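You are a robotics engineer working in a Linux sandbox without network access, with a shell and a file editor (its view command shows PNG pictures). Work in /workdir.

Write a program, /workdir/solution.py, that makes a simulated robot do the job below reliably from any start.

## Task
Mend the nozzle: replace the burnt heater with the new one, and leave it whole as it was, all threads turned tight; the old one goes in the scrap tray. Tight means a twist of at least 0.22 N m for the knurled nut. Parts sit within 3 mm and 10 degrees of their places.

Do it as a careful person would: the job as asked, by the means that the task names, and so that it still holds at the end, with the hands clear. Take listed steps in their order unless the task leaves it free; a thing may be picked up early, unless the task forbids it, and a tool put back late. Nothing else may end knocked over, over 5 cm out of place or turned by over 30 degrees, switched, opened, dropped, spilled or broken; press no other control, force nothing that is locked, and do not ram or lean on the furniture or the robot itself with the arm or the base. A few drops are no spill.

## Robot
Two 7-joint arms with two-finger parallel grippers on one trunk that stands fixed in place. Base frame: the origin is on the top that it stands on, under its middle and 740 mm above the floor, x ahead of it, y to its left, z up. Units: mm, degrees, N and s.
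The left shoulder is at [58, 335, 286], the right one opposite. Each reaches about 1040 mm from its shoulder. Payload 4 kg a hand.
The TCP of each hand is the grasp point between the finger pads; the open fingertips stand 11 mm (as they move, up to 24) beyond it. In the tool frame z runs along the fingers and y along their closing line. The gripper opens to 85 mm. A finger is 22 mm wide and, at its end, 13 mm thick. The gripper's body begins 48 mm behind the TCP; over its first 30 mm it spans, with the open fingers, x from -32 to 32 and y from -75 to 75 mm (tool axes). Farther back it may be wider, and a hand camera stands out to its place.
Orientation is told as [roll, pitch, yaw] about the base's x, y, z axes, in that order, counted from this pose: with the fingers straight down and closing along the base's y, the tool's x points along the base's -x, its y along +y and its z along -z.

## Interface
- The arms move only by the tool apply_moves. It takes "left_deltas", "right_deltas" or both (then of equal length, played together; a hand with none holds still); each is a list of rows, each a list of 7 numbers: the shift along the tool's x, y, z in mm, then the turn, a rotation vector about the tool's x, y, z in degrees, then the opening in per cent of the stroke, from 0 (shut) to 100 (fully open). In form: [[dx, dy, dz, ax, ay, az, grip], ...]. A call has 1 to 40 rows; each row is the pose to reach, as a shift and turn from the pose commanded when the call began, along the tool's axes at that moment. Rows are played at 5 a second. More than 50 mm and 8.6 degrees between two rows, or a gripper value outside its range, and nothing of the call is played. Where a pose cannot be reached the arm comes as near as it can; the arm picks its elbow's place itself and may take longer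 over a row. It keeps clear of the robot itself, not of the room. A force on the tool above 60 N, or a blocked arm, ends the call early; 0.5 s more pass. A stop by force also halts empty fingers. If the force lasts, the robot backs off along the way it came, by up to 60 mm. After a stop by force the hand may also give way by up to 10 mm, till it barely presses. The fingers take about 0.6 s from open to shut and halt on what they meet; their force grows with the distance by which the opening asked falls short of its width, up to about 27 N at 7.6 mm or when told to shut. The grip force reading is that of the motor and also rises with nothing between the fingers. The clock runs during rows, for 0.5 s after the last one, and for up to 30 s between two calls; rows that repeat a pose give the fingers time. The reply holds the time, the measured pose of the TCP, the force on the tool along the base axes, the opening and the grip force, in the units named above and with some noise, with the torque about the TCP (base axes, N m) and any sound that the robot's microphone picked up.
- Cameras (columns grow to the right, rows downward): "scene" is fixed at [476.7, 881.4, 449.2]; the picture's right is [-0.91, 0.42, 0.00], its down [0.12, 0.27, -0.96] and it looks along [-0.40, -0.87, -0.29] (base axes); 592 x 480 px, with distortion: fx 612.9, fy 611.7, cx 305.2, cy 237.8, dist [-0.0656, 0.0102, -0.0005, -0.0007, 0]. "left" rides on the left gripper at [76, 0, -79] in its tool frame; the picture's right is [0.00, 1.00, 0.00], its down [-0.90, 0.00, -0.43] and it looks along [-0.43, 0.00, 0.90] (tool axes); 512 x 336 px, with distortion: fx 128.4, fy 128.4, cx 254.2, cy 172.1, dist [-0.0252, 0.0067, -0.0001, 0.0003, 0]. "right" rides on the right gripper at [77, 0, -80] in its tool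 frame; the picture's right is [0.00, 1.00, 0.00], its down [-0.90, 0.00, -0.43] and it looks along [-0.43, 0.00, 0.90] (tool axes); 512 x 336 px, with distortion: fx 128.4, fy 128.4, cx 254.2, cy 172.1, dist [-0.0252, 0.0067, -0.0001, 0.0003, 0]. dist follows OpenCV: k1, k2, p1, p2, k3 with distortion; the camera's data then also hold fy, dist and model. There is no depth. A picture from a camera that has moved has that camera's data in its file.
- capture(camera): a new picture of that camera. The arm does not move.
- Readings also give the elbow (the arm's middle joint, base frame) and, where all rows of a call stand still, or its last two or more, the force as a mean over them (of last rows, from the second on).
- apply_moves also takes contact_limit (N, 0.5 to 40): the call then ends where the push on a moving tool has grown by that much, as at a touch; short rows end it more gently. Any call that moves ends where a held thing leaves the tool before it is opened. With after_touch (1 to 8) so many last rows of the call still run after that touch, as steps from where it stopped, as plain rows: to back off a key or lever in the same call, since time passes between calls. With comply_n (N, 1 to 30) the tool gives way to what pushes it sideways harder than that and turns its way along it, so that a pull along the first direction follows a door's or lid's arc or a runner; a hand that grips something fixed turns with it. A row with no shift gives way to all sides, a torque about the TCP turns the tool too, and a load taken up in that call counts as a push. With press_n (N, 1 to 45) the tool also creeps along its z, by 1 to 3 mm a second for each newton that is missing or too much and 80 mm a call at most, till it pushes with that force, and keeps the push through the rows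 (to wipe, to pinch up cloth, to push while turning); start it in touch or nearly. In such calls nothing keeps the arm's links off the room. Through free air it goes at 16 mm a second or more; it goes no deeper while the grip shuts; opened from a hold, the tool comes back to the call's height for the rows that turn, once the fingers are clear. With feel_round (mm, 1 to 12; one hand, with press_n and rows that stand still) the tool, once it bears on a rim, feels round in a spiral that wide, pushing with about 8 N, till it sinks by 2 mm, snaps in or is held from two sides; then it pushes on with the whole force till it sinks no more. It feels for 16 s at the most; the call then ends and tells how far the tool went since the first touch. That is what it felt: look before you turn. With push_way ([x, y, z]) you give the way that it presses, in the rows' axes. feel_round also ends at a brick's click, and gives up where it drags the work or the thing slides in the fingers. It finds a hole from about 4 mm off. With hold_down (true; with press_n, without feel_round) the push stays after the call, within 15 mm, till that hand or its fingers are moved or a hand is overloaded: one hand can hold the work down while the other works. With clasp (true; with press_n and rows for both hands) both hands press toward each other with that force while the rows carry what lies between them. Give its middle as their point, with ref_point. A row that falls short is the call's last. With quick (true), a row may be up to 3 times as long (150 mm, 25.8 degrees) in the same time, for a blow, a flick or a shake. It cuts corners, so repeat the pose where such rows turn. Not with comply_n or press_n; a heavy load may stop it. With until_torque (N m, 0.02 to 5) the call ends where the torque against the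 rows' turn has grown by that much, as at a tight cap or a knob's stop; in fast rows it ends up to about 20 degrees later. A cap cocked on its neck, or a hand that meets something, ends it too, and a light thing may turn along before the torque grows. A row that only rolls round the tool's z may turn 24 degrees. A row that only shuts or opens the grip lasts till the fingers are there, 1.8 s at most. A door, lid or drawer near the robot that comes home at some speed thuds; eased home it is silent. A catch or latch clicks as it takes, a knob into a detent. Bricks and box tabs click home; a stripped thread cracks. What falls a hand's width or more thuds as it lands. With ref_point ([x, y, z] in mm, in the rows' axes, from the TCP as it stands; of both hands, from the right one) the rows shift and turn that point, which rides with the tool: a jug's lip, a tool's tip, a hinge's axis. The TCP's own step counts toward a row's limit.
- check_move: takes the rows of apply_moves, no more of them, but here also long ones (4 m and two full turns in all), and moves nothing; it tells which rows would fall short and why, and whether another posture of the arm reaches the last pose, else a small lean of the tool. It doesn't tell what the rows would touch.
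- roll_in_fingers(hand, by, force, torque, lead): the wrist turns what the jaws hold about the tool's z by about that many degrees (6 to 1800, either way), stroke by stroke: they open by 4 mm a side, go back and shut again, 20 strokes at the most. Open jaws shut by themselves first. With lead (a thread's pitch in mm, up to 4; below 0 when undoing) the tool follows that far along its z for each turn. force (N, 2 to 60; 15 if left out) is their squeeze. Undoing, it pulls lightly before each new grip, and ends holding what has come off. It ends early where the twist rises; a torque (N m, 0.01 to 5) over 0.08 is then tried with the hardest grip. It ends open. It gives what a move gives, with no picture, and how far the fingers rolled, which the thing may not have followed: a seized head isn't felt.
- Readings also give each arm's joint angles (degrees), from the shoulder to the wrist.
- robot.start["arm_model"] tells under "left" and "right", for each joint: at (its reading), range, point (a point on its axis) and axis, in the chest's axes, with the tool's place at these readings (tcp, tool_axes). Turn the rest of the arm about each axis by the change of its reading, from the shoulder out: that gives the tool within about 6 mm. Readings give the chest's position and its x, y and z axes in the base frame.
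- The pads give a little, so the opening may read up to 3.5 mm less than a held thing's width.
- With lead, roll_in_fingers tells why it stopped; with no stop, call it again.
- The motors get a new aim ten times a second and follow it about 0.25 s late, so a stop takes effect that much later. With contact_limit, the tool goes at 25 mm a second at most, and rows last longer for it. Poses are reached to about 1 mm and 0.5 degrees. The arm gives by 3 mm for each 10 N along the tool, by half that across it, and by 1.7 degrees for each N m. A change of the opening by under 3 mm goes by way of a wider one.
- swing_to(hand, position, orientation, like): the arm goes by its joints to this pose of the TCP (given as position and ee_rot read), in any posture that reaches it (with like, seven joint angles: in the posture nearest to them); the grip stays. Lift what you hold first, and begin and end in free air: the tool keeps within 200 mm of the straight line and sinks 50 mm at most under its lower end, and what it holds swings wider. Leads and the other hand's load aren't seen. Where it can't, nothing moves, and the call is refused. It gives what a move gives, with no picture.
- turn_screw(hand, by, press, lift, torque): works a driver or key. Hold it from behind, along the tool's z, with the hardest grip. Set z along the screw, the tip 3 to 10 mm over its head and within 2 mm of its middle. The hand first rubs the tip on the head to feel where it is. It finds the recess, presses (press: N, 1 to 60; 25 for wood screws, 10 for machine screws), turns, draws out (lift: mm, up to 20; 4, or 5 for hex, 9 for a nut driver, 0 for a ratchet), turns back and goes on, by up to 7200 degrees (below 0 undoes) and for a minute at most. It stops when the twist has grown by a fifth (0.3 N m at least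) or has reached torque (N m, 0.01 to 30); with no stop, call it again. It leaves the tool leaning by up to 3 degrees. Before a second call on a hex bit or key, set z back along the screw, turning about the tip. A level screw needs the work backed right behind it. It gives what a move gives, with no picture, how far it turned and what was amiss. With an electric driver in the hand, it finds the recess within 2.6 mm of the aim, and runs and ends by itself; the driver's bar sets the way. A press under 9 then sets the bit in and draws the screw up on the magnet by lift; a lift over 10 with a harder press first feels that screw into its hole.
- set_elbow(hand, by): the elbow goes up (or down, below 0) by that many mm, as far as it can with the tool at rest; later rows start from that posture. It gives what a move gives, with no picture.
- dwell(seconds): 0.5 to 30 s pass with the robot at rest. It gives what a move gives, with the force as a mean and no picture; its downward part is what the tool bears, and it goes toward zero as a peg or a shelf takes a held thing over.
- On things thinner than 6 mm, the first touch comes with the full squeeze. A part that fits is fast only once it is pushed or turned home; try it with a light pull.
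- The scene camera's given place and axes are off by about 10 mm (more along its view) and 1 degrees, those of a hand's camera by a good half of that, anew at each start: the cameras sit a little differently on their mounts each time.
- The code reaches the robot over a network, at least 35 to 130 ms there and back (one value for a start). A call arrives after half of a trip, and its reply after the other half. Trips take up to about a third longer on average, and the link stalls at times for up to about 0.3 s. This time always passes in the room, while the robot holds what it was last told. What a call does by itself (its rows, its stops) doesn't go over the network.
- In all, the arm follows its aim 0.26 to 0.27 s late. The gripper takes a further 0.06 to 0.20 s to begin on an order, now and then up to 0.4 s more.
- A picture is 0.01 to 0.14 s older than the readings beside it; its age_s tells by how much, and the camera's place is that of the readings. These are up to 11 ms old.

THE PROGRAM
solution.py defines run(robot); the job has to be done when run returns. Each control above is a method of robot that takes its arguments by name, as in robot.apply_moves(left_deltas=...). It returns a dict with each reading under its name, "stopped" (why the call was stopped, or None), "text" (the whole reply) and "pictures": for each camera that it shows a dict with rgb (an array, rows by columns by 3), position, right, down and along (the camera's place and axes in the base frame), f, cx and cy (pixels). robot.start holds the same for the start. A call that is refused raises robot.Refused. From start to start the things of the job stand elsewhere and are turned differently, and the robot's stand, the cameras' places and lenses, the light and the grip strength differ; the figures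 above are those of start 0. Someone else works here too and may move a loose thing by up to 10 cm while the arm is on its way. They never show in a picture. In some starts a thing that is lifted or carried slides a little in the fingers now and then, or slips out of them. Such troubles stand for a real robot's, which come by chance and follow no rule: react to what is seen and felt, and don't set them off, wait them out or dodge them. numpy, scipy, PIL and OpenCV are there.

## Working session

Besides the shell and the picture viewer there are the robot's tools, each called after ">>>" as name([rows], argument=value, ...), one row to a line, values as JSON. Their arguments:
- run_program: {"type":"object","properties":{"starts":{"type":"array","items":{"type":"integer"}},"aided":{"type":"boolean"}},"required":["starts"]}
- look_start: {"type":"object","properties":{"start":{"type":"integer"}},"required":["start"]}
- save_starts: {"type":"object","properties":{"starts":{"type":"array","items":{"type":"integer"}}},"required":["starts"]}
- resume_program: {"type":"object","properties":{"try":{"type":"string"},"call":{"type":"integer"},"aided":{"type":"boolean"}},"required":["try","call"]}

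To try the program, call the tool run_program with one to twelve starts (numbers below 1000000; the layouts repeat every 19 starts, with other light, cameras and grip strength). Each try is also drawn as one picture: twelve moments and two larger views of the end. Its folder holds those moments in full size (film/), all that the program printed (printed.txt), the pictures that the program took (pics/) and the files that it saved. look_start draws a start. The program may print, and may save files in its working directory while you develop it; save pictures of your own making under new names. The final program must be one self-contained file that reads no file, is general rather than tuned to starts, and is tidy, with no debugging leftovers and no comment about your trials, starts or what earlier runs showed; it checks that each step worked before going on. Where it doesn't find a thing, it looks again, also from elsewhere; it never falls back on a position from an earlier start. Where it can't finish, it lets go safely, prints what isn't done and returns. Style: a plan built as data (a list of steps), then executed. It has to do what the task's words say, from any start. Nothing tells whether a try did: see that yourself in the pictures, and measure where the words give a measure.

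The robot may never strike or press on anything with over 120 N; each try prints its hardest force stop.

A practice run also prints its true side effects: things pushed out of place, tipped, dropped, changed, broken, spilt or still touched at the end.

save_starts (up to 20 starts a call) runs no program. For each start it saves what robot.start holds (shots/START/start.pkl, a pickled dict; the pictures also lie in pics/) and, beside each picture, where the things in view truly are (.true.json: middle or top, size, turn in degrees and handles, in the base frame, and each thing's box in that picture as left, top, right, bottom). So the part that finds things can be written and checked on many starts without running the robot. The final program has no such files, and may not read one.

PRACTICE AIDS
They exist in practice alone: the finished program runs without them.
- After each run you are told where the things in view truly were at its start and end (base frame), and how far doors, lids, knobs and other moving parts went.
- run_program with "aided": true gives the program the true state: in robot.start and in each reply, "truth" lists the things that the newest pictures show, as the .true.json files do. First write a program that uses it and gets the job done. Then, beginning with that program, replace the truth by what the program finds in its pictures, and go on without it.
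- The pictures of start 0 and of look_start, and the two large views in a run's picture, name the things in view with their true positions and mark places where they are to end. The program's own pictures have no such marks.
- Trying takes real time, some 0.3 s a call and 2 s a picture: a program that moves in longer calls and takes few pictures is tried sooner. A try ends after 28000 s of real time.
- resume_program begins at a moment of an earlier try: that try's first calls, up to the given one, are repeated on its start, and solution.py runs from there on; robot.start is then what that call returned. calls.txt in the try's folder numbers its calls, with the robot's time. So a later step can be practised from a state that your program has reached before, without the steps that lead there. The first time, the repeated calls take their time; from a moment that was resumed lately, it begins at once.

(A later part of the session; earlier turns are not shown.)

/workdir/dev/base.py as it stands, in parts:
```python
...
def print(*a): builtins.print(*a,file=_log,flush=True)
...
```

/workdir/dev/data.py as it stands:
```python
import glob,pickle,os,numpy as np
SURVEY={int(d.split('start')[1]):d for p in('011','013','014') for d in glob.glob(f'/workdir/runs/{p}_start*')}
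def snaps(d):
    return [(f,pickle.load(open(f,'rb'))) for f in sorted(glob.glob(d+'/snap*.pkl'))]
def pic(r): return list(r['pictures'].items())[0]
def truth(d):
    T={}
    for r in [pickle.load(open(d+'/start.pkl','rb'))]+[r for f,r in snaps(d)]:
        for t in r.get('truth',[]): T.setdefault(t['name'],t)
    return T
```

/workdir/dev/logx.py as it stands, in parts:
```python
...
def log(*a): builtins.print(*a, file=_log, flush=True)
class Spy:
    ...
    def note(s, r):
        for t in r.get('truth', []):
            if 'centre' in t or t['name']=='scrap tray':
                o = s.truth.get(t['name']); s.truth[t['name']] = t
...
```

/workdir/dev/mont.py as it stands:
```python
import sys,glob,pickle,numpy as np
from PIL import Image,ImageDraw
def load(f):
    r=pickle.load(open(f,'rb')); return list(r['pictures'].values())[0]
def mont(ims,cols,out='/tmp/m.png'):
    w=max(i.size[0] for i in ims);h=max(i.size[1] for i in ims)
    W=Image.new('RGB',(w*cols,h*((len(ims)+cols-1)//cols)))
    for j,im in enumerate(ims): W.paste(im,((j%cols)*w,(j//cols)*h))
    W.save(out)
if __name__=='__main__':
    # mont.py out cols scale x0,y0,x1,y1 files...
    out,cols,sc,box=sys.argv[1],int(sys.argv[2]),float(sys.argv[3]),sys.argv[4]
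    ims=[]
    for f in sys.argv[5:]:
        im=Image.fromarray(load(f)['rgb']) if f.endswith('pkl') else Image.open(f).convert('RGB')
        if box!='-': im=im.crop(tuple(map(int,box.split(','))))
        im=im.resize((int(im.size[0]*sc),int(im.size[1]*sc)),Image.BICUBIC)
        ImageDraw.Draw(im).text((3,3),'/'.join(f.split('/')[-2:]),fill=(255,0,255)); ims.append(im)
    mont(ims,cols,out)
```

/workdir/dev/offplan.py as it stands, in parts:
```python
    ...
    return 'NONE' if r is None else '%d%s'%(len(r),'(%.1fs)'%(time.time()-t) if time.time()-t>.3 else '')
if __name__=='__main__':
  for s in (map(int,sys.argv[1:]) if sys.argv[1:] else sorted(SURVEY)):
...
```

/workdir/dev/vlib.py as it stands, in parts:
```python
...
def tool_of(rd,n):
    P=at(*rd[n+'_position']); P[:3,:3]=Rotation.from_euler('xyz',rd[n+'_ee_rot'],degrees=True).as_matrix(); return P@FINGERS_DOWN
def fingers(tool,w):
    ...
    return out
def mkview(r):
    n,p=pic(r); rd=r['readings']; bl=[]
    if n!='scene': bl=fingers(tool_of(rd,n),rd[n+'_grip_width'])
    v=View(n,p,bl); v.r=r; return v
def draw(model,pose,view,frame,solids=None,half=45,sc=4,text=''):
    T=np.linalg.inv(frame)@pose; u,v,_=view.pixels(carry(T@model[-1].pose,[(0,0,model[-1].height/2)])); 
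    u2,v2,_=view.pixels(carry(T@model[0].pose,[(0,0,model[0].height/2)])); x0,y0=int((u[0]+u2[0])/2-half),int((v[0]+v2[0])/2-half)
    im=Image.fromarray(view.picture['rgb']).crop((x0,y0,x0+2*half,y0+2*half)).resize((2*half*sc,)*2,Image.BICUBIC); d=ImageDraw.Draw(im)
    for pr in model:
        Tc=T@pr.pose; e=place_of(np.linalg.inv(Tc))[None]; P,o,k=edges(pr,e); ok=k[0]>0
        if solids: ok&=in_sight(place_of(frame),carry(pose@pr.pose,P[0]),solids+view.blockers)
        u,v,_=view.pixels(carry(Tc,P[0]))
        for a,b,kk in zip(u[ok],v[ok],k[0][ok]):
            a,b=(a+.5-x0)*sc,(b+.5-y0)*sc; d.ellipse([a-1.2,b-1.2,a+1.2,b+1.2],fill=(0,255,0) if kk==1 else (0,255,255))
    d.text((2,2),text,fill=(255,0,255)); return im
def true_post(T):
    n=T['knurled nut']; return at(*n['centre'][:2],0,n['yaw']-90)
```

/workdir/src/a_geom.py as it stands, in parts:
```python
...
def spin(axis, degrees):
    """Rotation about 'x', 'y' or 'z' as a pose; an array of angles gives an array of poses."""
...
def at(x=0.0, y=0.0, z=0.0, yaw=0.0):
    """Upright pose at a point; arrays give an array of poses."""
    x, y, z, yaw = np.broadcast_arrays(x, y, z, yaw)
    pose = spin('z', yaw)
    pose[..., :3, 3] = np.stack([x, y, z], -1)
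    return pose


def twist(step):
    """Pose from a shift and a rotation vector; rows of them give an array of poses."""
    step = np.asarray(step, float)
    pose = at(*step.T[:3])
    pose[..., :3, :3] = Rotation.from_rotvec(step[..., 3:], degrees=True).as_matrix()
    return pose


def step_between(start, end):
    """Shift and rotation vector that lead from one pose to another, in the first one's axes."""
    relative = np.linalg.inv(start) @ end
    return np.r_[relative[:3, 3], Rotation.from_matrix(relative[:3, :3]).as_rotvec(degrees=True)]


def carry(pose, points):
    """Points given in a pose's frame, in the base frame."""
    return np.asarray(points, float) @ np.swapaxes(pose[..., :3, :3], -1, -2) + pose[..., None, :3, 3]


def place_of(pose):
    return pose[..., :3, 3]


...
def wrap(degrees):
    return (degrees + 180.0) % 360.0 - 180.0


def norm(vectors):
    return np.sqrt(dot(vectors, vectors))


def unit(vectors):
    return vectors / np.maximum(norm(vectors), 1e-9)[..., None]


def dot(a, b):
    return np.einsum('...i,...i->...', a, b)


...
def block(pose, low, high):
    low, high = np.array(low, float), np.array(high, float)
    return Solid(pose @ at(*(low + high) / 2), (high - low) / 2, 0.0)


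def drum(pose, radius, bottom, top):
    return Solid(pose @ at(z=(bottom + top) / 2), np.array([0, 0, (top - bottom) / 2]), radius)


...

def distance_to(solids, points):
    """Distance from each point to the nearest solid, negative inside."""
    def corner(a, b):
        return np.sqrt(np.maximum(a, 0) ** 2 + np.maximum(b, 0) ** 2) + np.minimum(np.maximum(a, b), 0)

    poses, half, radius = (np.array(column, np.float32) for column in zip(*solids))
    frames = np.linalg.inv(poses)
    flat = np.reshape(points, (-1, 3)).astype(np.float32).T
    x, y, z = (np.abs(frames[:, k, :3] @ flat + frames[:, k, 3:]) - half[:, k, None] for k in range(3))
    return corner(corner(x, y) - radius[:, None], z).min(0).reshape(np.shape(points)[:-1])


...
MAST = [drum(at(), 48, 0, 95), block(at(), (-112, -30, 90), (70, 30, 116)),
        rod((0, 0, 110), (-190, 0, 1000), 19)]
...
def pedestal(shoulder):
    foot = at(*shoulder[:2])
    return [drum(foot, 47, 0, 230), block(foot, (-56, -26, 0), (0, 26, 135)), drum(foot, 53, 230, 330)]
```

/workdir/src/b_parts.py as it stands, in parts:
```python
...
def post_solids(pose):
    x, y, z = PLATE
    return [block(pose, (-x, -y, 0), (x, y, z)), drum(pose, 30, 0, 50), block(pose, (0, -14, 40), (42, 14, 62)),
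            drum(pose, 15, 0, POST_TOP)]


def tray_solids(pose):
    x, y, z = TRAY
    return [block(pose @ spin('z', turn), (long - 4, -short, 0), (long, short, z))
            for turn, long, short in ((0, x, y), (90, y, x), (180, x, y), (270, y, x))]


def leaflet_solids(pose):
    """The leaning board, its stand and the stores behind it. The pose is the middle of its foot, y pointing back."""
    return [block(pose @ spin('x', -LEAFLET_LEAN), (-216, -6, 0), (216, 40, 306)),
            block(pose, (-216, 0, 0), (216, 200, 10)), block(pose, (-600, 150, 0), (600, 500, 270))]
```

View /tmp/m.png

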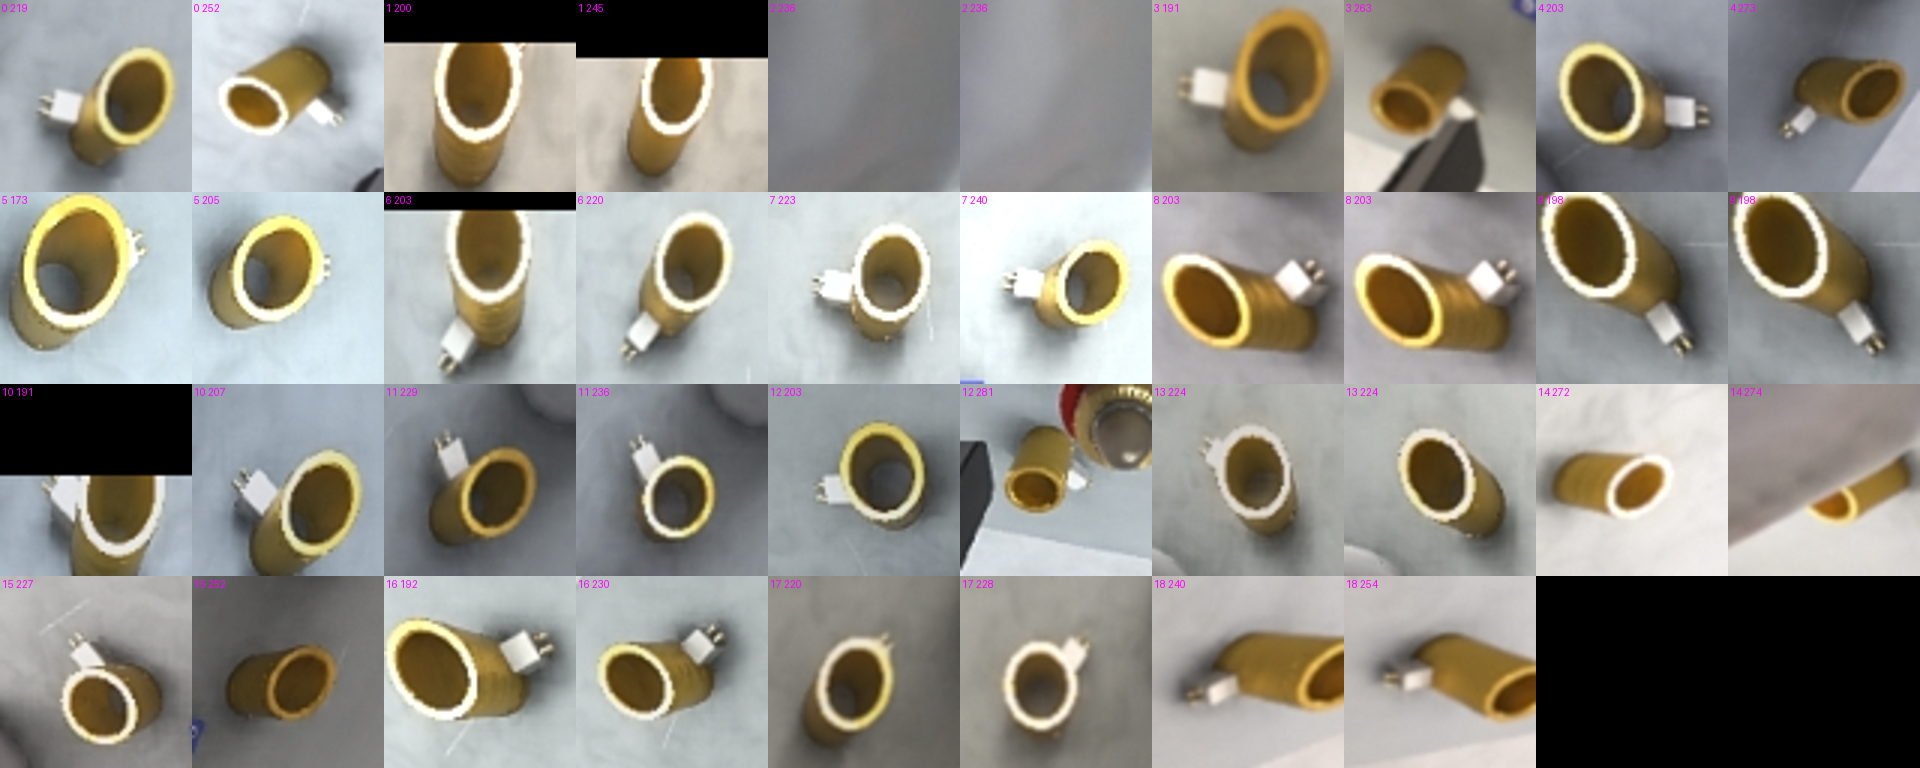

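```bash
cd /workdir; export OMP_NUM_THREADS=1; cat > src/c_vision.py <<'E'


# ---------------------------------------------------------------- pictures

def ramp(values, low, high):
    return np.clip((values - low) / (high - low), 0, 1)


class View:
    """A picture, sorted by colour, with its camera's pose and what of the robot may block its sight."""

    def __init__(self, camera, picture, mount, blockers):
        self.camera, self.picture, self.blockers = camera, picture, blockers
        frame = at(*picture['position'])
        frame[:3, :3] = np.transpose([picture[axis] for axis in ('right', 'down', 'along')])
        self.frame = frame @ mount
        rgb = picture['rgb'].astype(np.float32)
        self.rgb = rgb / np.median(rgb[:len(rgb) // 2 + 20].reshape(-1, 3), 0).clip(20)
        red, green, blue = cv2.split(self.rgb)
        bright = self.rgb.max(-1)
        shades = {'blue': blue - np.maximum(red, green),
                  'red': red - np.maximum(green, blue) - np.maximum(green - blue, 0),
                  'yellow': np.minimum(red, green) - blue}
        self.maps = {name: ramp(shade / (bright + 0.15), 0.1, 0.3) for name, shade in shades.items()}
        colourless = 1 - np.max(list(self.maps.values()), 0)
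        self.maps['black'] = ramp(bright, 0.55, 0.35)
        self.maps['white'] = 2 * self.rgb.min(-1)
        self.maps['steel'] = colourless * ramp(bright, 1.0, 0.6) * ramp(bright, 0.2, 0.35)

    def pixels(self, points):
        """Columns and rows of points given in the camera's frame, and which of them are in the picture."""
        picture, depth = self.picture, np.maximum(points[..., 2], 1)
        k1, k2, p1, p2, k3 = (float(k) for k in picture['dist'])
        x, y = points[..., 0] / depth, points[..., 1] / depth
        r2 = np.minimum(x * x + y * y, 9)
        stretch = 1 + r2 * (k1 + r2 * (k2 + r2 * k3))
        u = float(picture['f']) * (x * stretch + 2 * p1 * x * y + p2 * (r2 + 2 * x * x)) + float(picture['cx'])
        v = float(picture['fy']) * (y * stretch + 2 * p2 * x * y + p1 * (r2 + 2 * y * y)) + float(picture['cy'])
        rows, columns = self.rgb.shape[:2]
        return u, v, (depth > 20) & (u > 1) & (u < columns - 2) & (v > 1) & (v < rows - 2)


def sample(image, pixels):
    u, v = (np.float32(along) for along in pixels[:2])
    return cv2.remap(image, u, v, cv2.INTER_LINEAR, borderMode=cv2.BORDER_REPLICATE)


def in_sight(eyes, points, solids):
    """Which points no solid hides from their eyes."""
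    way = eyes - points
    steps = np.minimum.outer(np.r_[4:160:6, 160:700:18], norm(way) - 30)
    return np.min(distance_to(solids, points + steps[..., None] * unit(way)), 0) > -1.0


def blobs(views, colour, size, centre, reach):
    """Points at the centre's height where the views show a patch of a colour and size, the clearest first."""
    steps = np.arange(-reach, reach + 1, 5.0)
    grid = centre + np.stack(np.broadcast_arrays(steps[:, None], steps, 0), -1)
    tint = 0.0
    for view in views:
        pixels = view.pixels(carry(np.linalg.inv(view.frame), grid))
        tint = tint + sample(view.maps[colour], pixels) * pixels[2]
    patch = cv2.GaussianBlur(tint, (0, 0), size / 8) - cv2.GaussianBlur(tint, (0, 0), size / 4)
    peaks = (patch == cv2.dilate(patch, np.ones((7, 7)))) & (patch > 0.02)
    return grid[peaks][np.argsort(-patch[peaks])]


# ---------------------------------------------------------------- matching shapes to pictures

Prism = namedtuple('Prism', 'pose rim normals height colour')
UP = np.array([0, 0, 1.0])


def round_prism(radius, bottom, top, colour, count=28):
    normals = spin('z', np.arange(count) * 360 / count)[:, :3, 0]
    return Prism(at(z=bottom), radius * normals, normals, top - bottom, colour)


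def box_prism(low, high, colour, pose=np.eye(4), count=7):
    half, sides = np.subtract(high, low) / 2, spin('z', np.arange(0, 360, 90))[:, :3]
    rim = [(side[:, 0] + share * side[:, 1]) * half for side in sides for share in np.linspace(-0.8, 0.8, count)]
    return Prism(pose @ at(*(low + half)[:2], low[2]), np.array(rim), sides[..., 0].repeat(count, 0), 2 * half[2], colour)


def edges(prism, eyes):
    """For each eye: points on a prism's edges, unit steps outwards across the sight, and the edges' kinds.

    The kind is the number of faces seen at the edge: 0 for a hidden one, 1 on the outline and 2 inside it.
    A prism without height is a shape on a surface, seen from above only.
    """
    eyes = eyes[:, None]
    side_seen = (dot(eyes - prism.rim, prism.normals) > 0).astype(int) * bool(prism.height)
    along = np.cross(UP, prism.normals)
    pieces = [(prism.rim + prism.height * UP, along, side_seen + (eyes[..., 2] > prism.height))]
    if prism.height:
        pieces.append((prism.rim, along, side_seen + (eyes[..., 2] < 0)))
    radius = norm(prism.rim)
    if np.ptp(radius) < 0.01 and prism.height > 20:
        distance = np.maximum(norm(eyes[..., :2]), radius[0])
        turn = np.arctan2(eyes[..., 1], eyes[..., 0]) + np.repeat([1, -1], 5) * np.arccos(radius[0] / distance)
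        flanks = radius[0] * np.stack([np.cos(turn), np.sin(turn), 0 * turn], -1)
        pieces.append((flanks + np.tile(np.linspace(0.1, 0.9, 5), 2)[:, None] * prism.height * UP, UP,
                       (distance > radius[0] + 9) + np.zeros(10, int)))
    kinds = np.hstack([kind for *_, kind in pieces])
    points, along = (np.hstack([np.broadcast_to(piece[k], piece[2].shape + (3,)) for piece in pieces]) for k in (0, 1))
    across = unit(np.cross(points - eyes, along))
    return points, across * np.sign(dot(across, points - prism.height / 2 * UP))[..., None], kinds


def match(model, poses, view, solids, scale=0.0, by_colour=0.0, mounts=np.eye(4)):
    """How well a model agrees with a view at each pose: the summed agreement of its edge points, and their weight.

    Each point compares the picture a step (scale, in mm) inside the edge with that a step outside,
    by plain contrast and, to the share by_colour, by the prism's colour. Solids hide points as for the first pose.
    """
    total = weight = 0.0
    for prism in model:
        to_camera = np.linalg.inv(view.frame @ mounts) @ poses @ prism.pose
        eyes = place_of(np.linalg.inv(to_camera))
        points, outward, kinds = edges(prism, eyes)
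        step = outward * np.maximum(scale, 0.8 * to_camera[:, 2, 3] / view.picture['f'])[:, None, None]
        inner, outer = view.pixels(carry(to_camera, points - step)), view.pixels(carry(to_camera, points + step))
        first = poses[0] @ prism.pose
        weights = np.array([0, 1, 0.5 * (1 - by_colour)])[kinds] * outer[2]
        weights *= in_sight(carry(first, eyes[:1]), carry(first, points[0]), solids + view.blockers)
        contrast = norm(sample(view.rgb, inner) - sample(view.rgb, outer))
        agreement = contrast / (contrast + 0.25)
        if prism.colour and by_colour:
            tint = sample(view.maps[prism.colour], inner) - sample(view.maps[prism.colour], outer)
            agreement += by_colour * (kinds == 1) * (np.clip(tint, -1, 1) - agreement)
        total, weight = total + np.sum(weights * agreement, -1), weight + np.sum(weights, -1)
    return np.array([total, weight])


def climb(score, spread, rounds, count):
    """Search for the best offsets by sampling ever more narrowly round the best ones so far.

    score(offsets, progress) rates the rows of offsets; the first row is the present guess.
    """
    chance, mean, cover = np.random.default_rng(0), np.zeros(len(spread)), np.diag(np.square(spread))
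    weights = np.log((count // 4 + 1) / np.arange(1, count // 4 + 1))
    weights /= weights.sum()
    for progress in np.linspace(0, 1, rounds):
        steps = chance.multivariate_normal(0 * mean, cover, count // 2)
        steps = np.vstack([0 * mean, steps, -steps])
        best = steps[np.argsort(-score(mean + steps, progress))[:len(weights)]]
        mean, cover = mean + weights @ best, 0.3 * cover + 0.7 * (weights * best.T) @ best
    return mean


def fit(model, pose, views, solids, doubt, about, mount_doubt=(0,) * 6):
    """Refine a pose, and the mount of the views' camera. Returns both.

    The doubts tell how far each may be off, as a shift and a turn: the pose in the frame given as about.
    """
    spread = np.r_[doubt, mount_doubt].astype(float)
    free = np.count_nonzero(spread)

    def moved(offsets):
        return about @ twist(offsets[..., :6]) @ np.linalg.inv(about) @ pose, twist(offsets[..., 6:])

    def score(offsets, progress):
        poses, mounts = moved(offsets)
        scale = 1.2 * spread[:3].max() * max(0, 1 - 2 * progress) ** 1.5
        by_colour = float(np.interp(progress, (0.3, 0.6), (0.8, 0)))
        agreement = sum(match(model, poses, view, solids, scale, by_colour, mounts)[0] for view in views)
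        return agreement - 0.25 * np.sum(np.square(offsets / np.maximum(spread, 1e-3)), -1)

    return moved(climb(score, spread, 8 + 3 * free, 22 * free))


def rating(model, pose, views, solids):
    """How clearly the views show a model at a pose, from 0 to 1; it counts for less when little is in sight."""
    total, weight = sum(match(model, pose[None], view, solids, 1.5, 0.5) for view in views)[:, 0]
    return total / (weight + 6)


def find(model, stances, views, solids, centre, reach):
    """Search for a model that rests in one of the stances within reach of a centre. Returns its rating and pose."""
    body = model[0]
    size, middles = norm(body.rim).mean(), place_of(stances @ body.pose @ at(z=body.height / 2))
    shifts = size / 4 * np.array([(x, y, 0) for x in (0, -1, 1, -2, 2) for y in (0, -1, 1, -2, 2)])
    hints = blobs(views, body.colour, size, np.r_[centre[:2], middles[0, 2]], reach)[:40]
    guesses = []
    for hint in hints[distance_to(solids, hints) > 0][:10]:
        poses = np.concatenate(at(*(hint + shifts[:, None] - middles).T[:2]) @ stances[:, None])
        totals = sum(match(model, poses, view, solids, size / 5, 0.8)[0] for view in views)
        guesses.append((totals.max(), poses[np.argmax(totals)]))
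    found = [(0.0, None)]
    for _, pose in sorted(guesses, key=lambda guess: -guess[0])[:2]:
        middle = at(*place_of(pose @ body.pose @ at(z=body.height / 2)))
        pose, _ = fit(model, pose, views, solids, (size / 6, size / 6, 0, 0, 0, 7 * (len(stances) > 1)), middle)
        found.append((rating(model, pose, views, solids), pose))
    return max(found, key=lambda guess: guess[0])
E
python - <<'E'
import re
s=open('/workdir/dev/vlib.py').read()
s=s.replace("def mkview(r):","def mkview(r,mount=np.eye(4)):").replace("View(n,p,bl)","View(n,p,mount,bl)")
open('/workdir/dev/vlib.py','w').write(s)
E
cat > /tmp/d.py <<'E'
exec(open('/workdir/dev/vlib.py').read())
NOZ=[box_prism((-50,-60,0),(50,60,12),'blue'),round_prism(26,110,119,'red')]
def stack(P): return [drum(P,29,12,50),drum(P,25.5,50,119),drum(P,18.5,119,135),drum(P,11,135,152),block(P,(-44,-14,44),(44,14,70))]
ROB=MAST+pedestal(np.array([58,335,286.]))+pedestal(np.array([58,-335,286.]))
if __name__=='__main__':
  for s in sorted(SURVEY):
    S=snaps(SURVEY[s]); V=[mkview(r) for f,r in S]; k=[v.camera for v in V].index('scene'); T=truth(SURVEY[s]); P=true_post(T)
    t=time.time(); r,F=find(NOZ,at(yaw=np.arange(0,180,15)),V[:k+1],ROB,np.zeros(3),600)
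    d=step_between(P,F); print(s,round(r,2),d[:2],round((d[5]+90)%180-90,1),round(time.time()-t,1))
E
python /tmp/d.py
```

```text
0 0.33 [ 3.17 -6.4 ] -3.1 2.5
1 0.43 [-0.28 -4.14] 0.6 1.8
2 0.39 [-11.23  -2.06] -0.3 1.8
3 0.4 [-0.4   3.55] -2.0 1.6
4 0.45 [1.74 4.79] -0.3 2.1
5 0.52 [-6.05 -1.81] 1.4 1.8
6 0.37 [ 2.75 12.05] 0.3 3.2
7 0.4 [ 2.25 -0.03] -2.3 2.9
8 0.36 [0.09 3.02] 0.5 1.6
9 0.4 [-1.42 -0.57] -1.8 2.0
10 0.39 [-4.05  2.66] -4.6 2.1
11 0.43 [-3.85 -2.33] 1.7 1.8
12 0.42 [2.29 5.85] -2.1 2.5
13 0.33 [ 9.49 -1.23] 3.5 2.5
14 0.36 [-5.06 -7.08] 0.7 1.6
15 0.44 [ 5.88 -1.08] 1.4 2.2
16 0.3 [8.96 3.63] -1.3 2.2
17 0.39 [ -2.06 -10.5 ] -1.6 2.9
18 0.35 [-0.44  3.39] -1.6 3.2
```

```bash
cd /workdir; export OMP_NUM_THREADS=1; python - <<'E'
s=open('/workdir/src/c_vision.py').read()
s=s.replace("""Prism = namedtuple('Prism', 'pose rim normals height colour')
""","""Prism = namedtuple('Prism', 'pose rim normals height colour')
Model = namedtuple('Model', 'prisms hiding')
""")
s=s.replace("""    total = weight = 0.0
    for prism in model:
""","""    total = weight = 0.0
    solids = solids + placed(model.hiding, poses[0]) + view.blockers
    for prism in model.prisms:
""").replace("carry(first, points[0]), solids + view.blockers)","carry(first, points[0]), solids)").replace("body = model[0]","body = model.prisms[0]")
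open('/workdir/src/c_vision.py','w').write(s)
s=open('/workdir/src/a_geom.py').read()
s=s.replace('''def distance_to(solids, points):''','''def placed(solids, pose):
    return [solid._replace(pose=pose @ solid.pose) for solid in solids]


def distance_to(solids, points):''')
open('/workdir/src/a_geom.py','w').write(s)
s=open('/workdir/dev/vlib.py').read()
s=s.replace("def draw(model,pose,view,frame,solids=None,half=45,sc=4,text=''):\n","def draw(M,pose,view,solids=[],half=45,sc=4,text=''):\n    model=M.prisms; frame=view.frame; solids=solids+placed(M.hiding,pose)+MAST\n")
open('/workdir/dev/vlib.py','w').write(s)
E
cat > /tmp/d.py <<'E'
exec(open('/workdir/dev/vlib.py').read())
O=at()
NOZ=Model([box_prism((-50,-60,0),(50,60,12),'blue'),round_prism(25.8,110,118.6,'red',36)],[drum(O,29,12,50),drum(O,25.5,50,118),drum(O,18.5,119,135),drum(O,11,135,152),block(O,(-44,-14,44),(44,14,70))])
TR=Model([box_prism((-75,-60,0),(75,60,30),'red')],[])
LB=spin('x',90-28)
LF=Model([box_prism((65,18,0),(188,125,0),'blue',LB),box_prism((-210,0,0),(210,297,0),'white',LB,9)],[])
HT=Model([round_prism(20.5,0,50,'yellow'),round_prism(15.5,50,50,'',16)],[])
ROB=MAST+pedestal(np.array([58,335,286.]))+pedestal(np.array([58,-335,286.]))
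def prep(s):
    S=snaps(SURVEY[s]); V=[mkview(r) for f,r in S]; k=[v.camera for v in V].index('scene'); T=truth(SURVEY[s]); P=true_post(T)
    r,F=find(NOZ,at(yaw=np.arange(0,180,15)),V[:k+1],ROB,np.zeros(3),600)
    W=V[k+1:]; F,m=fit(NOZ,F,W,ROB,(6,6,0,0,0,3),F,(3.5,3.5,3.5,.4,.4,.4))
    for v in V:
        if v.camera==W[0].camera: v.frame=v.frame@m
    return V,W,T,P,F,r,m
if __name__=='__main__':
  ims=[]
  for s in sorted(SURVEY):
    t0=time.time(); V,W,T,P,F,r,m=prep(s); pickle.dump((F,m),open(f'/tmp/cal{s}.pkl','wb'))
    d=step_between(P,F); o=f'{s} {r:.2f} {rating(NOZ,F,W,ROB):.2f} {d[:2]} {(d[5]+90)%180-90:.1f} {time.time()-t0:.0f}s'; sol=ROB+post_solids(F)+[drum(F,26,0,135)]
    t0=time.time(); r,L=find(LF,at(yaw=np.arange(0,360,15)),V,sol,place_of(F),500); t=T['leaflet']; d=step_between(at(*t['centre'][:2],0,t['yaw'])@at(0,-96.5,0),L); o+=f' | L {r:.2f} {d[[0,1,5]].round()} {time.time()-t0:.0f}s'; sol+=leaflet_solids(L)
    t0=time.time(); r,Y=find(TR,at(yaw=np.arange(0,180,15)),V,sol,place_of(F),600); t=T['scrap tray']; d=step_between(at(*t.get('top',t.get('centre'))[:2],0,t['yaw']),Y); d[5]=(d[5]+90)%180-90; o+=f' | T {r:.2f} {d[[0,1,5]].round()} {time.time()-t0:.0f}s'; sol+=tray_solids(Y)
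    t0=time.time(); r,H=find(HT,O[None],V,sol,place_of(F),600); t=T['heater']; d=place_of(H-at(*t['centre'][:2],0,t['yaw']-90)@at(-11.5)); o+=f' | H {r:.2f} {d[:2].round(1)} {time.time()-t0:.0f}s'
    print(o,flush=True)
E
python /tmp/d.py
```

```text
0 0.36 0.65 [0.43 0.04] -0.1 8s | L 0.32 [-2. -1. -1.] 5s | T 0.47 [-1. -0.  0.] 2s | H 0.48 [ 1.2 -0.4] 3s
1 0.48 0.65 [-0.12 -0.86] 0.0 6s | L 0.37 [-3.  0. -1.] 4s | T 0.57 [-2.  0. -0.] 2s | H 0.48 [-1.   3.4] 2s
2 0.43 0.65 [-0.26 -0.77] 0.6 5s | L 0.38 [-5.  1. -1.] 4s | T 0.55 [-2. -1. -0.] 2s | H 0.54 [2.2 1.8] 2s
3 0.45 0.59 [0.17 0.77] 0.4 6s | L 0.37 [-2. -1. -1.] 4s | T 0.53 [ 0. -1. -0.] 2s | H 0.48 [-0.4 -1.7] 2s
4 0.50 0.66 [0.54 0.59] -0.2 5s | L 0.42 [-1. -0. -1.] 4s | T 0.57 [ 1.  1. -0.] 2s | H 0.54 [ 0.4 -0.7] 2s
5 0.58 0.67 [ 0.86 -0.31] -0.2 5s | L 0.44 [-5.  1. -1.] 3s | T 0.60 [-0. -2.  0.] 2s | H 0.57 [-2.3  0.5] 2s
6 0.41 0.67 [0.34 0.43] -0.6 6s | L 0.31 [-0.  1. -2.] 4s | T 0.59 [-1.  1. -0.] 2s | H 0.47 [ 1.1 -0.3] 2s
7 0.45 0.69 [-0.33 -0.37] 0.1 7s | L 0.28 [-4. -1. -2.] 4s | T 0.54 [-0.  0. -1.] 2s | H 0.48 [ 0.3 -1.3] 3s
8 0.40 0.64 [0.43 0.55] -0.1 6s | L 0.41 [ 1. -0.  0.] 4s | T 0.57 [ 2. -0. -1.] 2s | H 0.55 [0.  1.5] 2s
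9 0.44 0.67 [0.29 0.07] -0.1 6s | L 0.39 [-0. -2. -0.] 4s | T 0.48 [ 2.  0. -0.] 2s | H 0.55 [-0.4  1.1] 3s
10 0.42 0.68 [-0.3  -0.65] -0.8 6s | L 0.37 [-3.  1. -2.] 5s | T 0.50 [ 1.  2. -0.] 2s | H 0.50 [ 0.6 -2.9] 3s
11 0.49 0.65 [-0.67 -0.2 ] 0.8 7s | L 0.38 [-3.  3. -0.] 4s | T 0.51 [ 0. -2.  1.] 2s | H 0.50 [1.8 0.6] 3s
12 0.47 0.67 [-0.62 -0.25] -0.7 5s | L 0.35 [ 0. -0. -2.] 5s | T 0.51 [ 1.  4. -0.] 2s | H 0.56 [-1.7 -0.8] 2s
13 0.37 0.67 [0.   0.13] 0.2 6s | L 0.34 [-1.  0. -0.] 4s | T 0.57 [-0. -1. -0.] 2s | H 0.53 [-0.  -0.3] 3s
14 0.40 0.62 [-0.28 -0.58] 0.8 6s | L 0.38 [-2.  1. -1.] 4s | T 0.54 [-0.  0. -1.] 2s | H 0.51 [1.4 0.5] 2s
15 0.46 0.67 [-0.5  0.1] 0.2 5s | L 0.40 [-2.  1. -1.] 4s | T 0.51 [-1.  0.  0.] 2s | H 0.55 [1.  0.2] 3s
16 0.33 0.68 [ 0.38 -0.12] -0.2 7s | L 0.27 [ 0. -3. -0.] 6s | T 0.47 [-1.  0.  0.] 2s | H 0.47 [-0.4 -0.9] 3s
17 0.43 0.63 [-0.66  0.25] -0.1 6s | L 0.42 [-2.  1. -1.] 4s | T 0.53 [-0.  1. -0.] 2s | H 0.52 [0.6 0.5] 2s
18 0.36 0.64 [-0.06 -0.72] -0.1 7s | L 0.35 [ 1. -3. -0.] 4s | T 0.50 [-2. -1.  0.] 2s | H 0.44 [-0.3 -0.9] 3s
```

```bash
cd /workdir; export OMP_NUM_THREADS=1; cat > /tmp/e.py <<'E'
exec(open('/tmp/d.py').read().split("if __name__")[0])
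def load(s):
    S=snaps(SURVEY[s]); V=[mkview(r) for f,r in S]; k=[v.camera for v in V].index('scene'); T=truth(SURVEY[s]); P=true_post(T); F,m=pickle.load(open(f'/tmp/cal{s}.pkl','rb')); W=V[k+1:]
    for v in V:
        if v.camera==W[0].camera: v.frame=v.frame@m
    if abs(step_between(P,F)[5])>90: F=F@at(yaw=180)
    return V,W,T,F
FORK=Model([box_prism((26,-13,44),(42,13,66),'')],NOZ.hiding[:4])
PL=Model([box_prism((23,-8,3),(37,8,19),'white',count=4)],[drum(O,20.5,0,50)])
if __name__=='__main__':
  ims=[]
  for s in sorted(SURVEY):
    V,W,T,F=load(s)
    a=[rating(FORK,F@at(yaw=y),W,ROB) for y in(0,180)]
    def blue(P):
        pts=carry(P,[(x,y,68) for x in(29,33,37) for y in(-6,0,6)]); n=t=0
        for v in W:
            ok=in_sight(place_of(v.frame),pts,placed(NOZ.hiding[:4],P)+v.blockers); t+=(sample(v.maps['blue'],v.pixels(carry(np.linalg.inv(v.frame),pts[None])))[0]*ok).sum(); n+=ok.sum()
        return t/max(n,1),n
    print(s,np.round(a,2),np.round([blue(F),blue(F@at(yaw=180))],2).ravel())
    if s<4: ims+=[draw(FORK,F,v,[],30,4) for v in W[:6]]
  mont(ims,6)
E
python /tmp/e.py
```

```text
0 [0.41 0.26] [ 0.   45.    0.53 33.  ]
1 [0.45 0.23] [ 0.   16.    0.69 45.  ]
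2 [0.48 0.26] [ 0.   18.    0.45 36.  ]
3 [0.46 0.24] [ 0.    9.    0.44 45.  ]
4 [0.38 0.23] [ 0.   17.    0.66 45.  ]
5 [0.44 0.25] [ 0.  18.   0.7 45. ]
6 [0.4  0.25] [ 0.   36.    0.58 30.  ]
7 [0.44 0.27] [ 0.   36.    0.59 30.  ]
8 [0.4  0.23] [ 0.  18.   0.4 36. ]
9 [0.41 0.2 ] [ 0.   18.    0.48 36.  ]
10 [0.44 0.25] [ 0.   36.    0.54 31.  ]
11 [0.38 0.21] [ 0.   18.    0.63 45.  ]
12 [0.44 0.26] [ 0.   36.    0.57 30.  ]
13 [0.43 0.28] [ 0.   36.    0.45 21.  ]
14 [0.42 0.26] [ 0.    9.    0.43 45.  ]
15 [0.39 0.22] [ 0.   16.    0.59 45.  ]
16 [0.43 0.29] [ 0.   45.    0.55 31.  ]
17 [0.38 0.22] [ 0.  18.   0.6 45. ]
18 [0.37 0.22] [ 0.   43.    0.42 39.  ]
```

View /tmp/m.png

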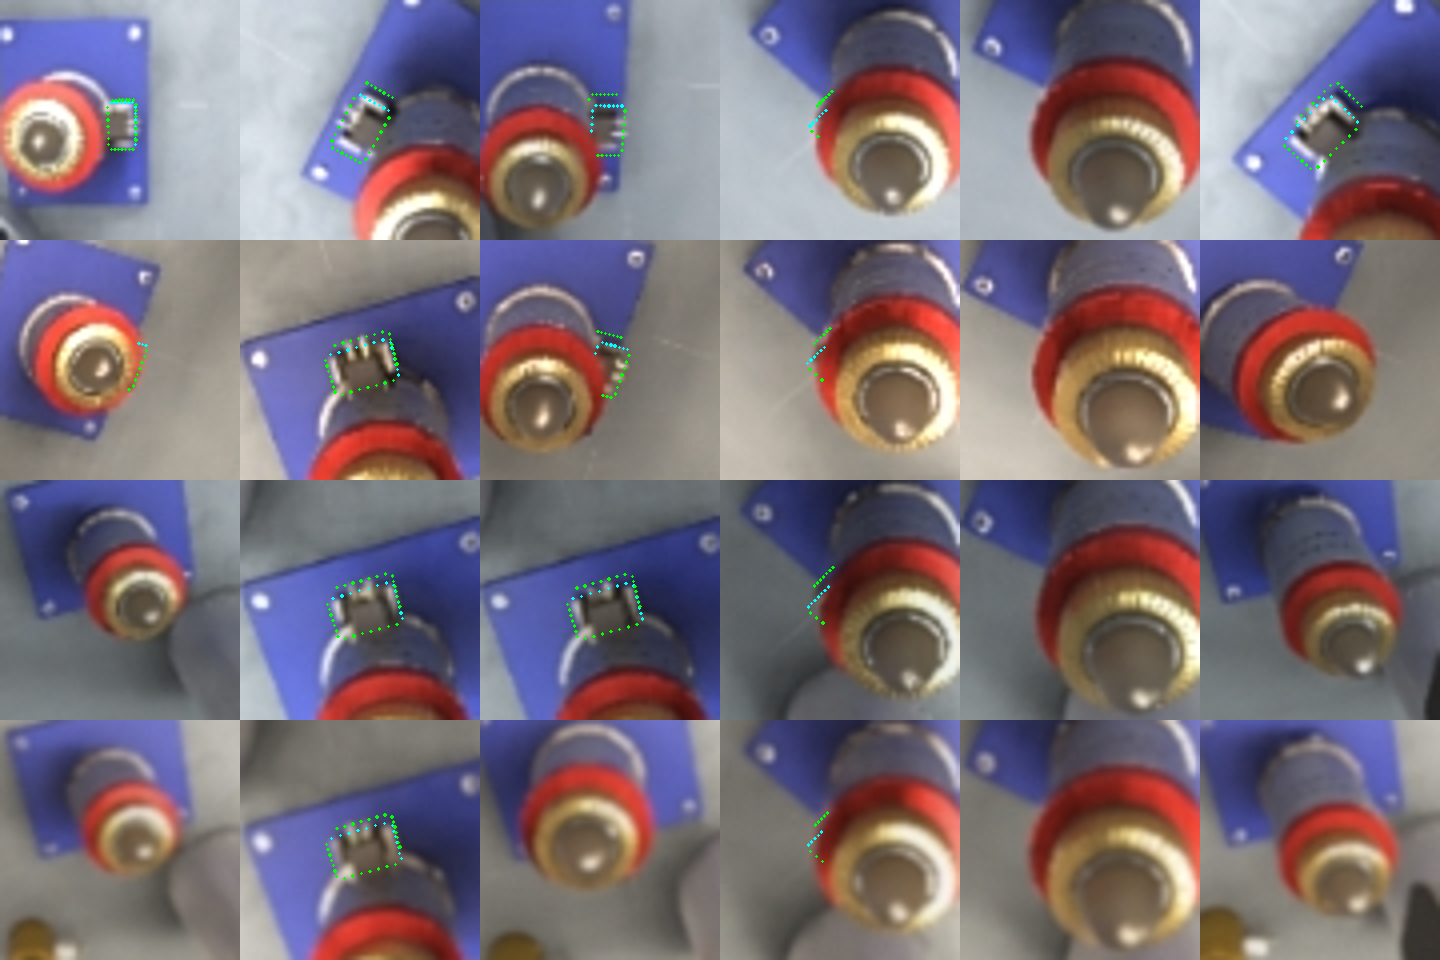

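```bash
cd /workdir; export OMP_NUM_THREADS=1; cat > /tmp/f.py <<'E'
exec(open('/tmp/e.py').read().split("if __name__")[0])
def scan(M,P,views,sol,th,bc=0.5,step=4):
    ys=np.arange(0,360,step); R=np.array([sum(match(M,(P@at(yaw=y))[None],v,sol,1.5,bc) for v in views)[:,0] for y in ys])
    ev=R[:,0]-th*R[:,1]; k=np.argmax(ev); far=np.abs(wrap(ys-ys[k]))>30
    return ys[k],ev[k],ev[far].max(),R[k]
if __name__=='__main__':
  for s in sorted(SURVEY):
    V,W,T,F=load(s); t=T['heater']; H=at(*t['centre'][:2],0,t['yaw']-90)@at(-11.5); sol=ROB+post_solids(F)+[drum(F,26,0,135)]
    o=f'{s}'
    for v in W:
        if rating(HT,H,[v],sol)<0.3: continue
        P,_=fit(HT,H,[v],sol,(2,2,0,0,0,0),H); y,e,e2,R=scan(PL,P,[v],sol,0.2)
        o+=f' | {wrap(y):.0f} {e:.1f}/{e2:.1f}'
    print(o,flush=True)
E
python /tmp/f.py; ls runs/007_start7/snap* runs/004_start7/snap* runs/008_start7/snap* | wc -l
```

```text
29Traceback (most recent call last):
  File "/tmp/f.py", line 1, in <module>
    exec(open('/tmp/e.py').read().split("if __name__")[0])
    ~~~~^^^^^^^^^^^^^^^^^^^^^^^^^^^^^^^^^^^^^^^^^^^^^^^^^^
  File "<string>", line 1
    exec(open('/tmp/d.py').read().split("
                                        ^
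SyntaxError: unterminated string literal (detected at line 1)
ls: cannot access 'runs/008_start7/snap*': No such file or directory
```

```bash
cd /workdir; export OMP_NUM_THREADS=1; python - <<'E'
d=open('/tmp/d.py').read().split("if __name__")[0]
e=open('/tmp/e.py').read().split("\n",1)[1].split("if __name__")[0]
f=open('/tmp/f.py').read().split("\n",1)[1]
open('/workdir/dev/vt.py','w').write(d+e+f.split("if __name__")[0])
open('/tmp/f.py','w').write("exec(open('/workdir/dev/vt.py').read())\nif __name__"+f.split("if __name__")[1])
E
python /tmp/f.py
```

```text
0 | -12 2.7/0.6 | -24 4.6/1.6 | 4 3.0/0.0 | 0 3.6/3.3 | -64 2.3/1.8 | -24 3.7/2.2 | 4 5.6/2.1
1 | -20 1.2/0.8 | 120 1.2/0.9 | -8 0.9/0.5 | 92 0.1/0.1 | -64 0.5/0.0 | -28 0.8/0.2
2 | -12 0.5/0.0 | -4 3.2/0.5 | -4 3.1/0.1 | -16 0.9/0.0
3 | -4 4.5/0.0 | 4 4.8/-0.4 | 4 3.2/2.0 | 0 4.7/0.0 | 0 5.5/1.6 | 0 3.7/1.0
4 | -4 3.5/0.0 | 0 4.4/2.2 | 16 4.0/0.0 | -4 4.6/1.2 | -4 4.2/0.9 | -4 3.9/1.2
5 | 8 4.1/0.2 | 8 0.1/0.0 | 0 5.1/0.2 | -4 0.7/-0.1 | 0 1.0/0.2 | 0 5.6/-0.1
6 | -8 3.5/-0.4 | 4 3.3/0.4 | 0 5.6/-0.3 | 0 6.3/1.2 | -4 5.9/1.2 | 4 2.8/0.3
7 | -8 2.7/-0.2 | -20 2.6/0.1 | 0 1.2/-0.2 | -52 3.3/3.0 | 4 2.2/1.9 | -8 2.1/-0.3
8 | -4 7.0/4.0 | 24 4.0/2.2 | 28 4.3/4.0 | -4 4.1/0.1 | -4 4.1/0.1
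9 | 0 6.4/0.8 | 0 5.5/0.2 | 0 7.9/1.0 | 4 3.0/2.9 | -180 3.0/2.9 | 0 5.5/0.0
10 | 4 4.0/1.2 | -20 2.5/1.1 | 4 3.2/0.5 | -168 1.4/0.9 | -12 2.9/0.3
11 | 4 5.1/0.1 | -56 1.0/0.1 | 4 4.3/-0.3 | 4 6.0/1.5 | 4 6.0/1.6 | 4 5.0/0.4
12 | 0 6.1/0.1 | -4 3.3/-0.6 | 0 4.6/0.1 | 4 2.5/0.7 | 4 4.8/0.4 | 4 4.5/-0.2
13 | 4 1.2/0.4 | 60 0.5/0.2 | 0 2.1/-0.4 | -156 2.9/2.8 | 4 4.1/1.7 | -8 1.3/0.6
14 | 72 0.7/0.4 | 108 0.5/0.0 | -76 0.4/0.0 | -76 1.0/0.8 | -84 0.8/0.1
15 | 0 0.4/-0.3 | 12 2.8/2.6 | 8 1.5/-0.4 | 48 0.1/0.0 | -60 0.1/0.0 | 0 0.0/-0.6
16 | 8 4.6/-0.0 | -4 4.2/0.8 | -4 5.0/-0.2 | -4 2.8/2.0 | 0 4.0/3.2 | -4 3.9/0.7 | 0 6.2/0.7
17 | -4 3.1/-0.3 | 16 3.0/0.8 | 0 4.6/-0.4 | -16 1.5/0.5 | -20 1.3/0.2 | 0 1.8/-0.0
18 | -4 3.4/1.2 | -4 2.9/0.7 | -4 3.7/0.7 | -4 4.0/1.5
```

```bash
cd /workdir; export OMP_NUM_THREADS=1; cat > /tmp/f.py <<'E'
exec(open('/workdir/dev/vt.py').read())
cases=[]
for s in sorted(SURVEY):
    V,W,T,F=load(s); t=T['heater']; H=at(*t['centre'][:2],0,t['yaw']-90)@at(-11.5); sol=ROB+post_solids(F)+[drum(F,26,0,135)]
    for v in W:
        if rating(HT,H,[v],sol)<0.3: continue
        P,_=fit(HT,H,[v],sol,(2,2,0,0,0,0),H); cases.append((s,P,v,sol))
def top(x0,x1,w,z,n=5):
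    p=box_prism((x0,-w,z),(x1,w,z),'white',count=n); k=p.normals[:,0]>-0.5
    return Model([p._replace(rim=p.rim[k],normals=p.normals[k])],[drum(O,21.5,0,50)])
def full(x0,x1,w,z,n=5): return Model([box_prism((x0,-w,z),(x1,w,z),'white',count=n)],[drum(O,21.5,0,50)])
for name,M,th,bc in (('top3',top(22,37,8,19),.2,.5),('top3 bc.8',top(22,37,8,19),.2,.8),('top3 bc1',top(22,37,8,19),.2,1),('full bc.8',full(22,37,8,19),.2,.8),('full bc1',full(22,37,8,19),.2,1)):
    R=np.array([scan(M,P,[v],sol,th,bc,3)[:3] for s,P,v,sol in cases]); err=np.abs(wrap(R[:,0])); m=R[:,1]-np.maximum(R[:,2],0)
    print(name,len(R),[(k,int((m>k).sum()),int(((m>k)&(err>10)).sum()),round(float(np.sqrt(np.mean(err[(m>k)&(err<=10)]**2))),1)) for k in(0.5,1,2,3)],flush=True)
E
python /tmp/f.py
```

```text
top3 109 [(0.5, 91, 3, 2.4), (1, 87, 1, 2.3), (2, 86, 1, 2.3), (3, 77, 0, 2.4)]
top3 bc.8 109 [(0.5, 91, 3, 2.3), (1, 87, 1, 2.2), (2, 82, 1, 2.2), (3, 76, 0, 2.3)]
top3 bc1 109 [(0.5, 92, 4, 2.3), (1, 86, 1, 2.2), (2, 81, 1, 2.2), (3, 76, 0, 2.2)]
full bc.8 109 [(0.5, 93, 5, 2.4), (1, 89, 2, 2.3), (2, 80, 0, 2.2), (3, 78, 0, 2.3)]
full bc1 109 [(0.5, 92, 4, 2.3), (1, 87, 1, 2.2), (2, 81, 1, 2.2), (3, 77, 0, 2.2)]
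```

```bash
cd /workdir; export OMP_NUM_THREADS=1; cat > /tmp/g.py <<'E'
exec(open('/workdir/dev/vt.py').read())
ims=[]
for d in('runs/016_start1','runs/007_start7','runs/004_start7'):
  for f,r in snaps(d):
    n,p=pic(r); t=[t for t in r.get('truth',[]) if t['name']=='heat guard']
    if n=='scene' or not t or 'centre' not in t[0]: continue
    t=t[0]; v=View(n,p,np.eye(4),[]); q=carry(np.linalg.inv(v.frame),[t['centre']]); u,w,ok=v.pixels(q)
    if not ok[0] or (abs(t['centre'][2]-80)<2) or q[0,2]>260: continue
    e=place_of(v.frame)-t['centre']; rel=wrap(t['yaw']-90-np.degrees(np.arctan2(e[1],e[0])))
    h=int(128*52/q[0,2]); im=Image.fromarray(p['rgb']).crop((int(u[0]-h),int(w[0]-h),int(u[0]+h),int(w[0]+h))).resize((300,300),Image.BICUBIC); ImageDraw.Draw(im).text((2,2),f'{f[5:8]} {f[-14:-4]} d{q[0,2]:.0f} z{t["centre"][2]} rel{rel:.0f}',fill=(255,0,255)); ims.append(im)
mont(ims[:24],6)
E
python /tmp/g.py
```

```text
(no output)
```

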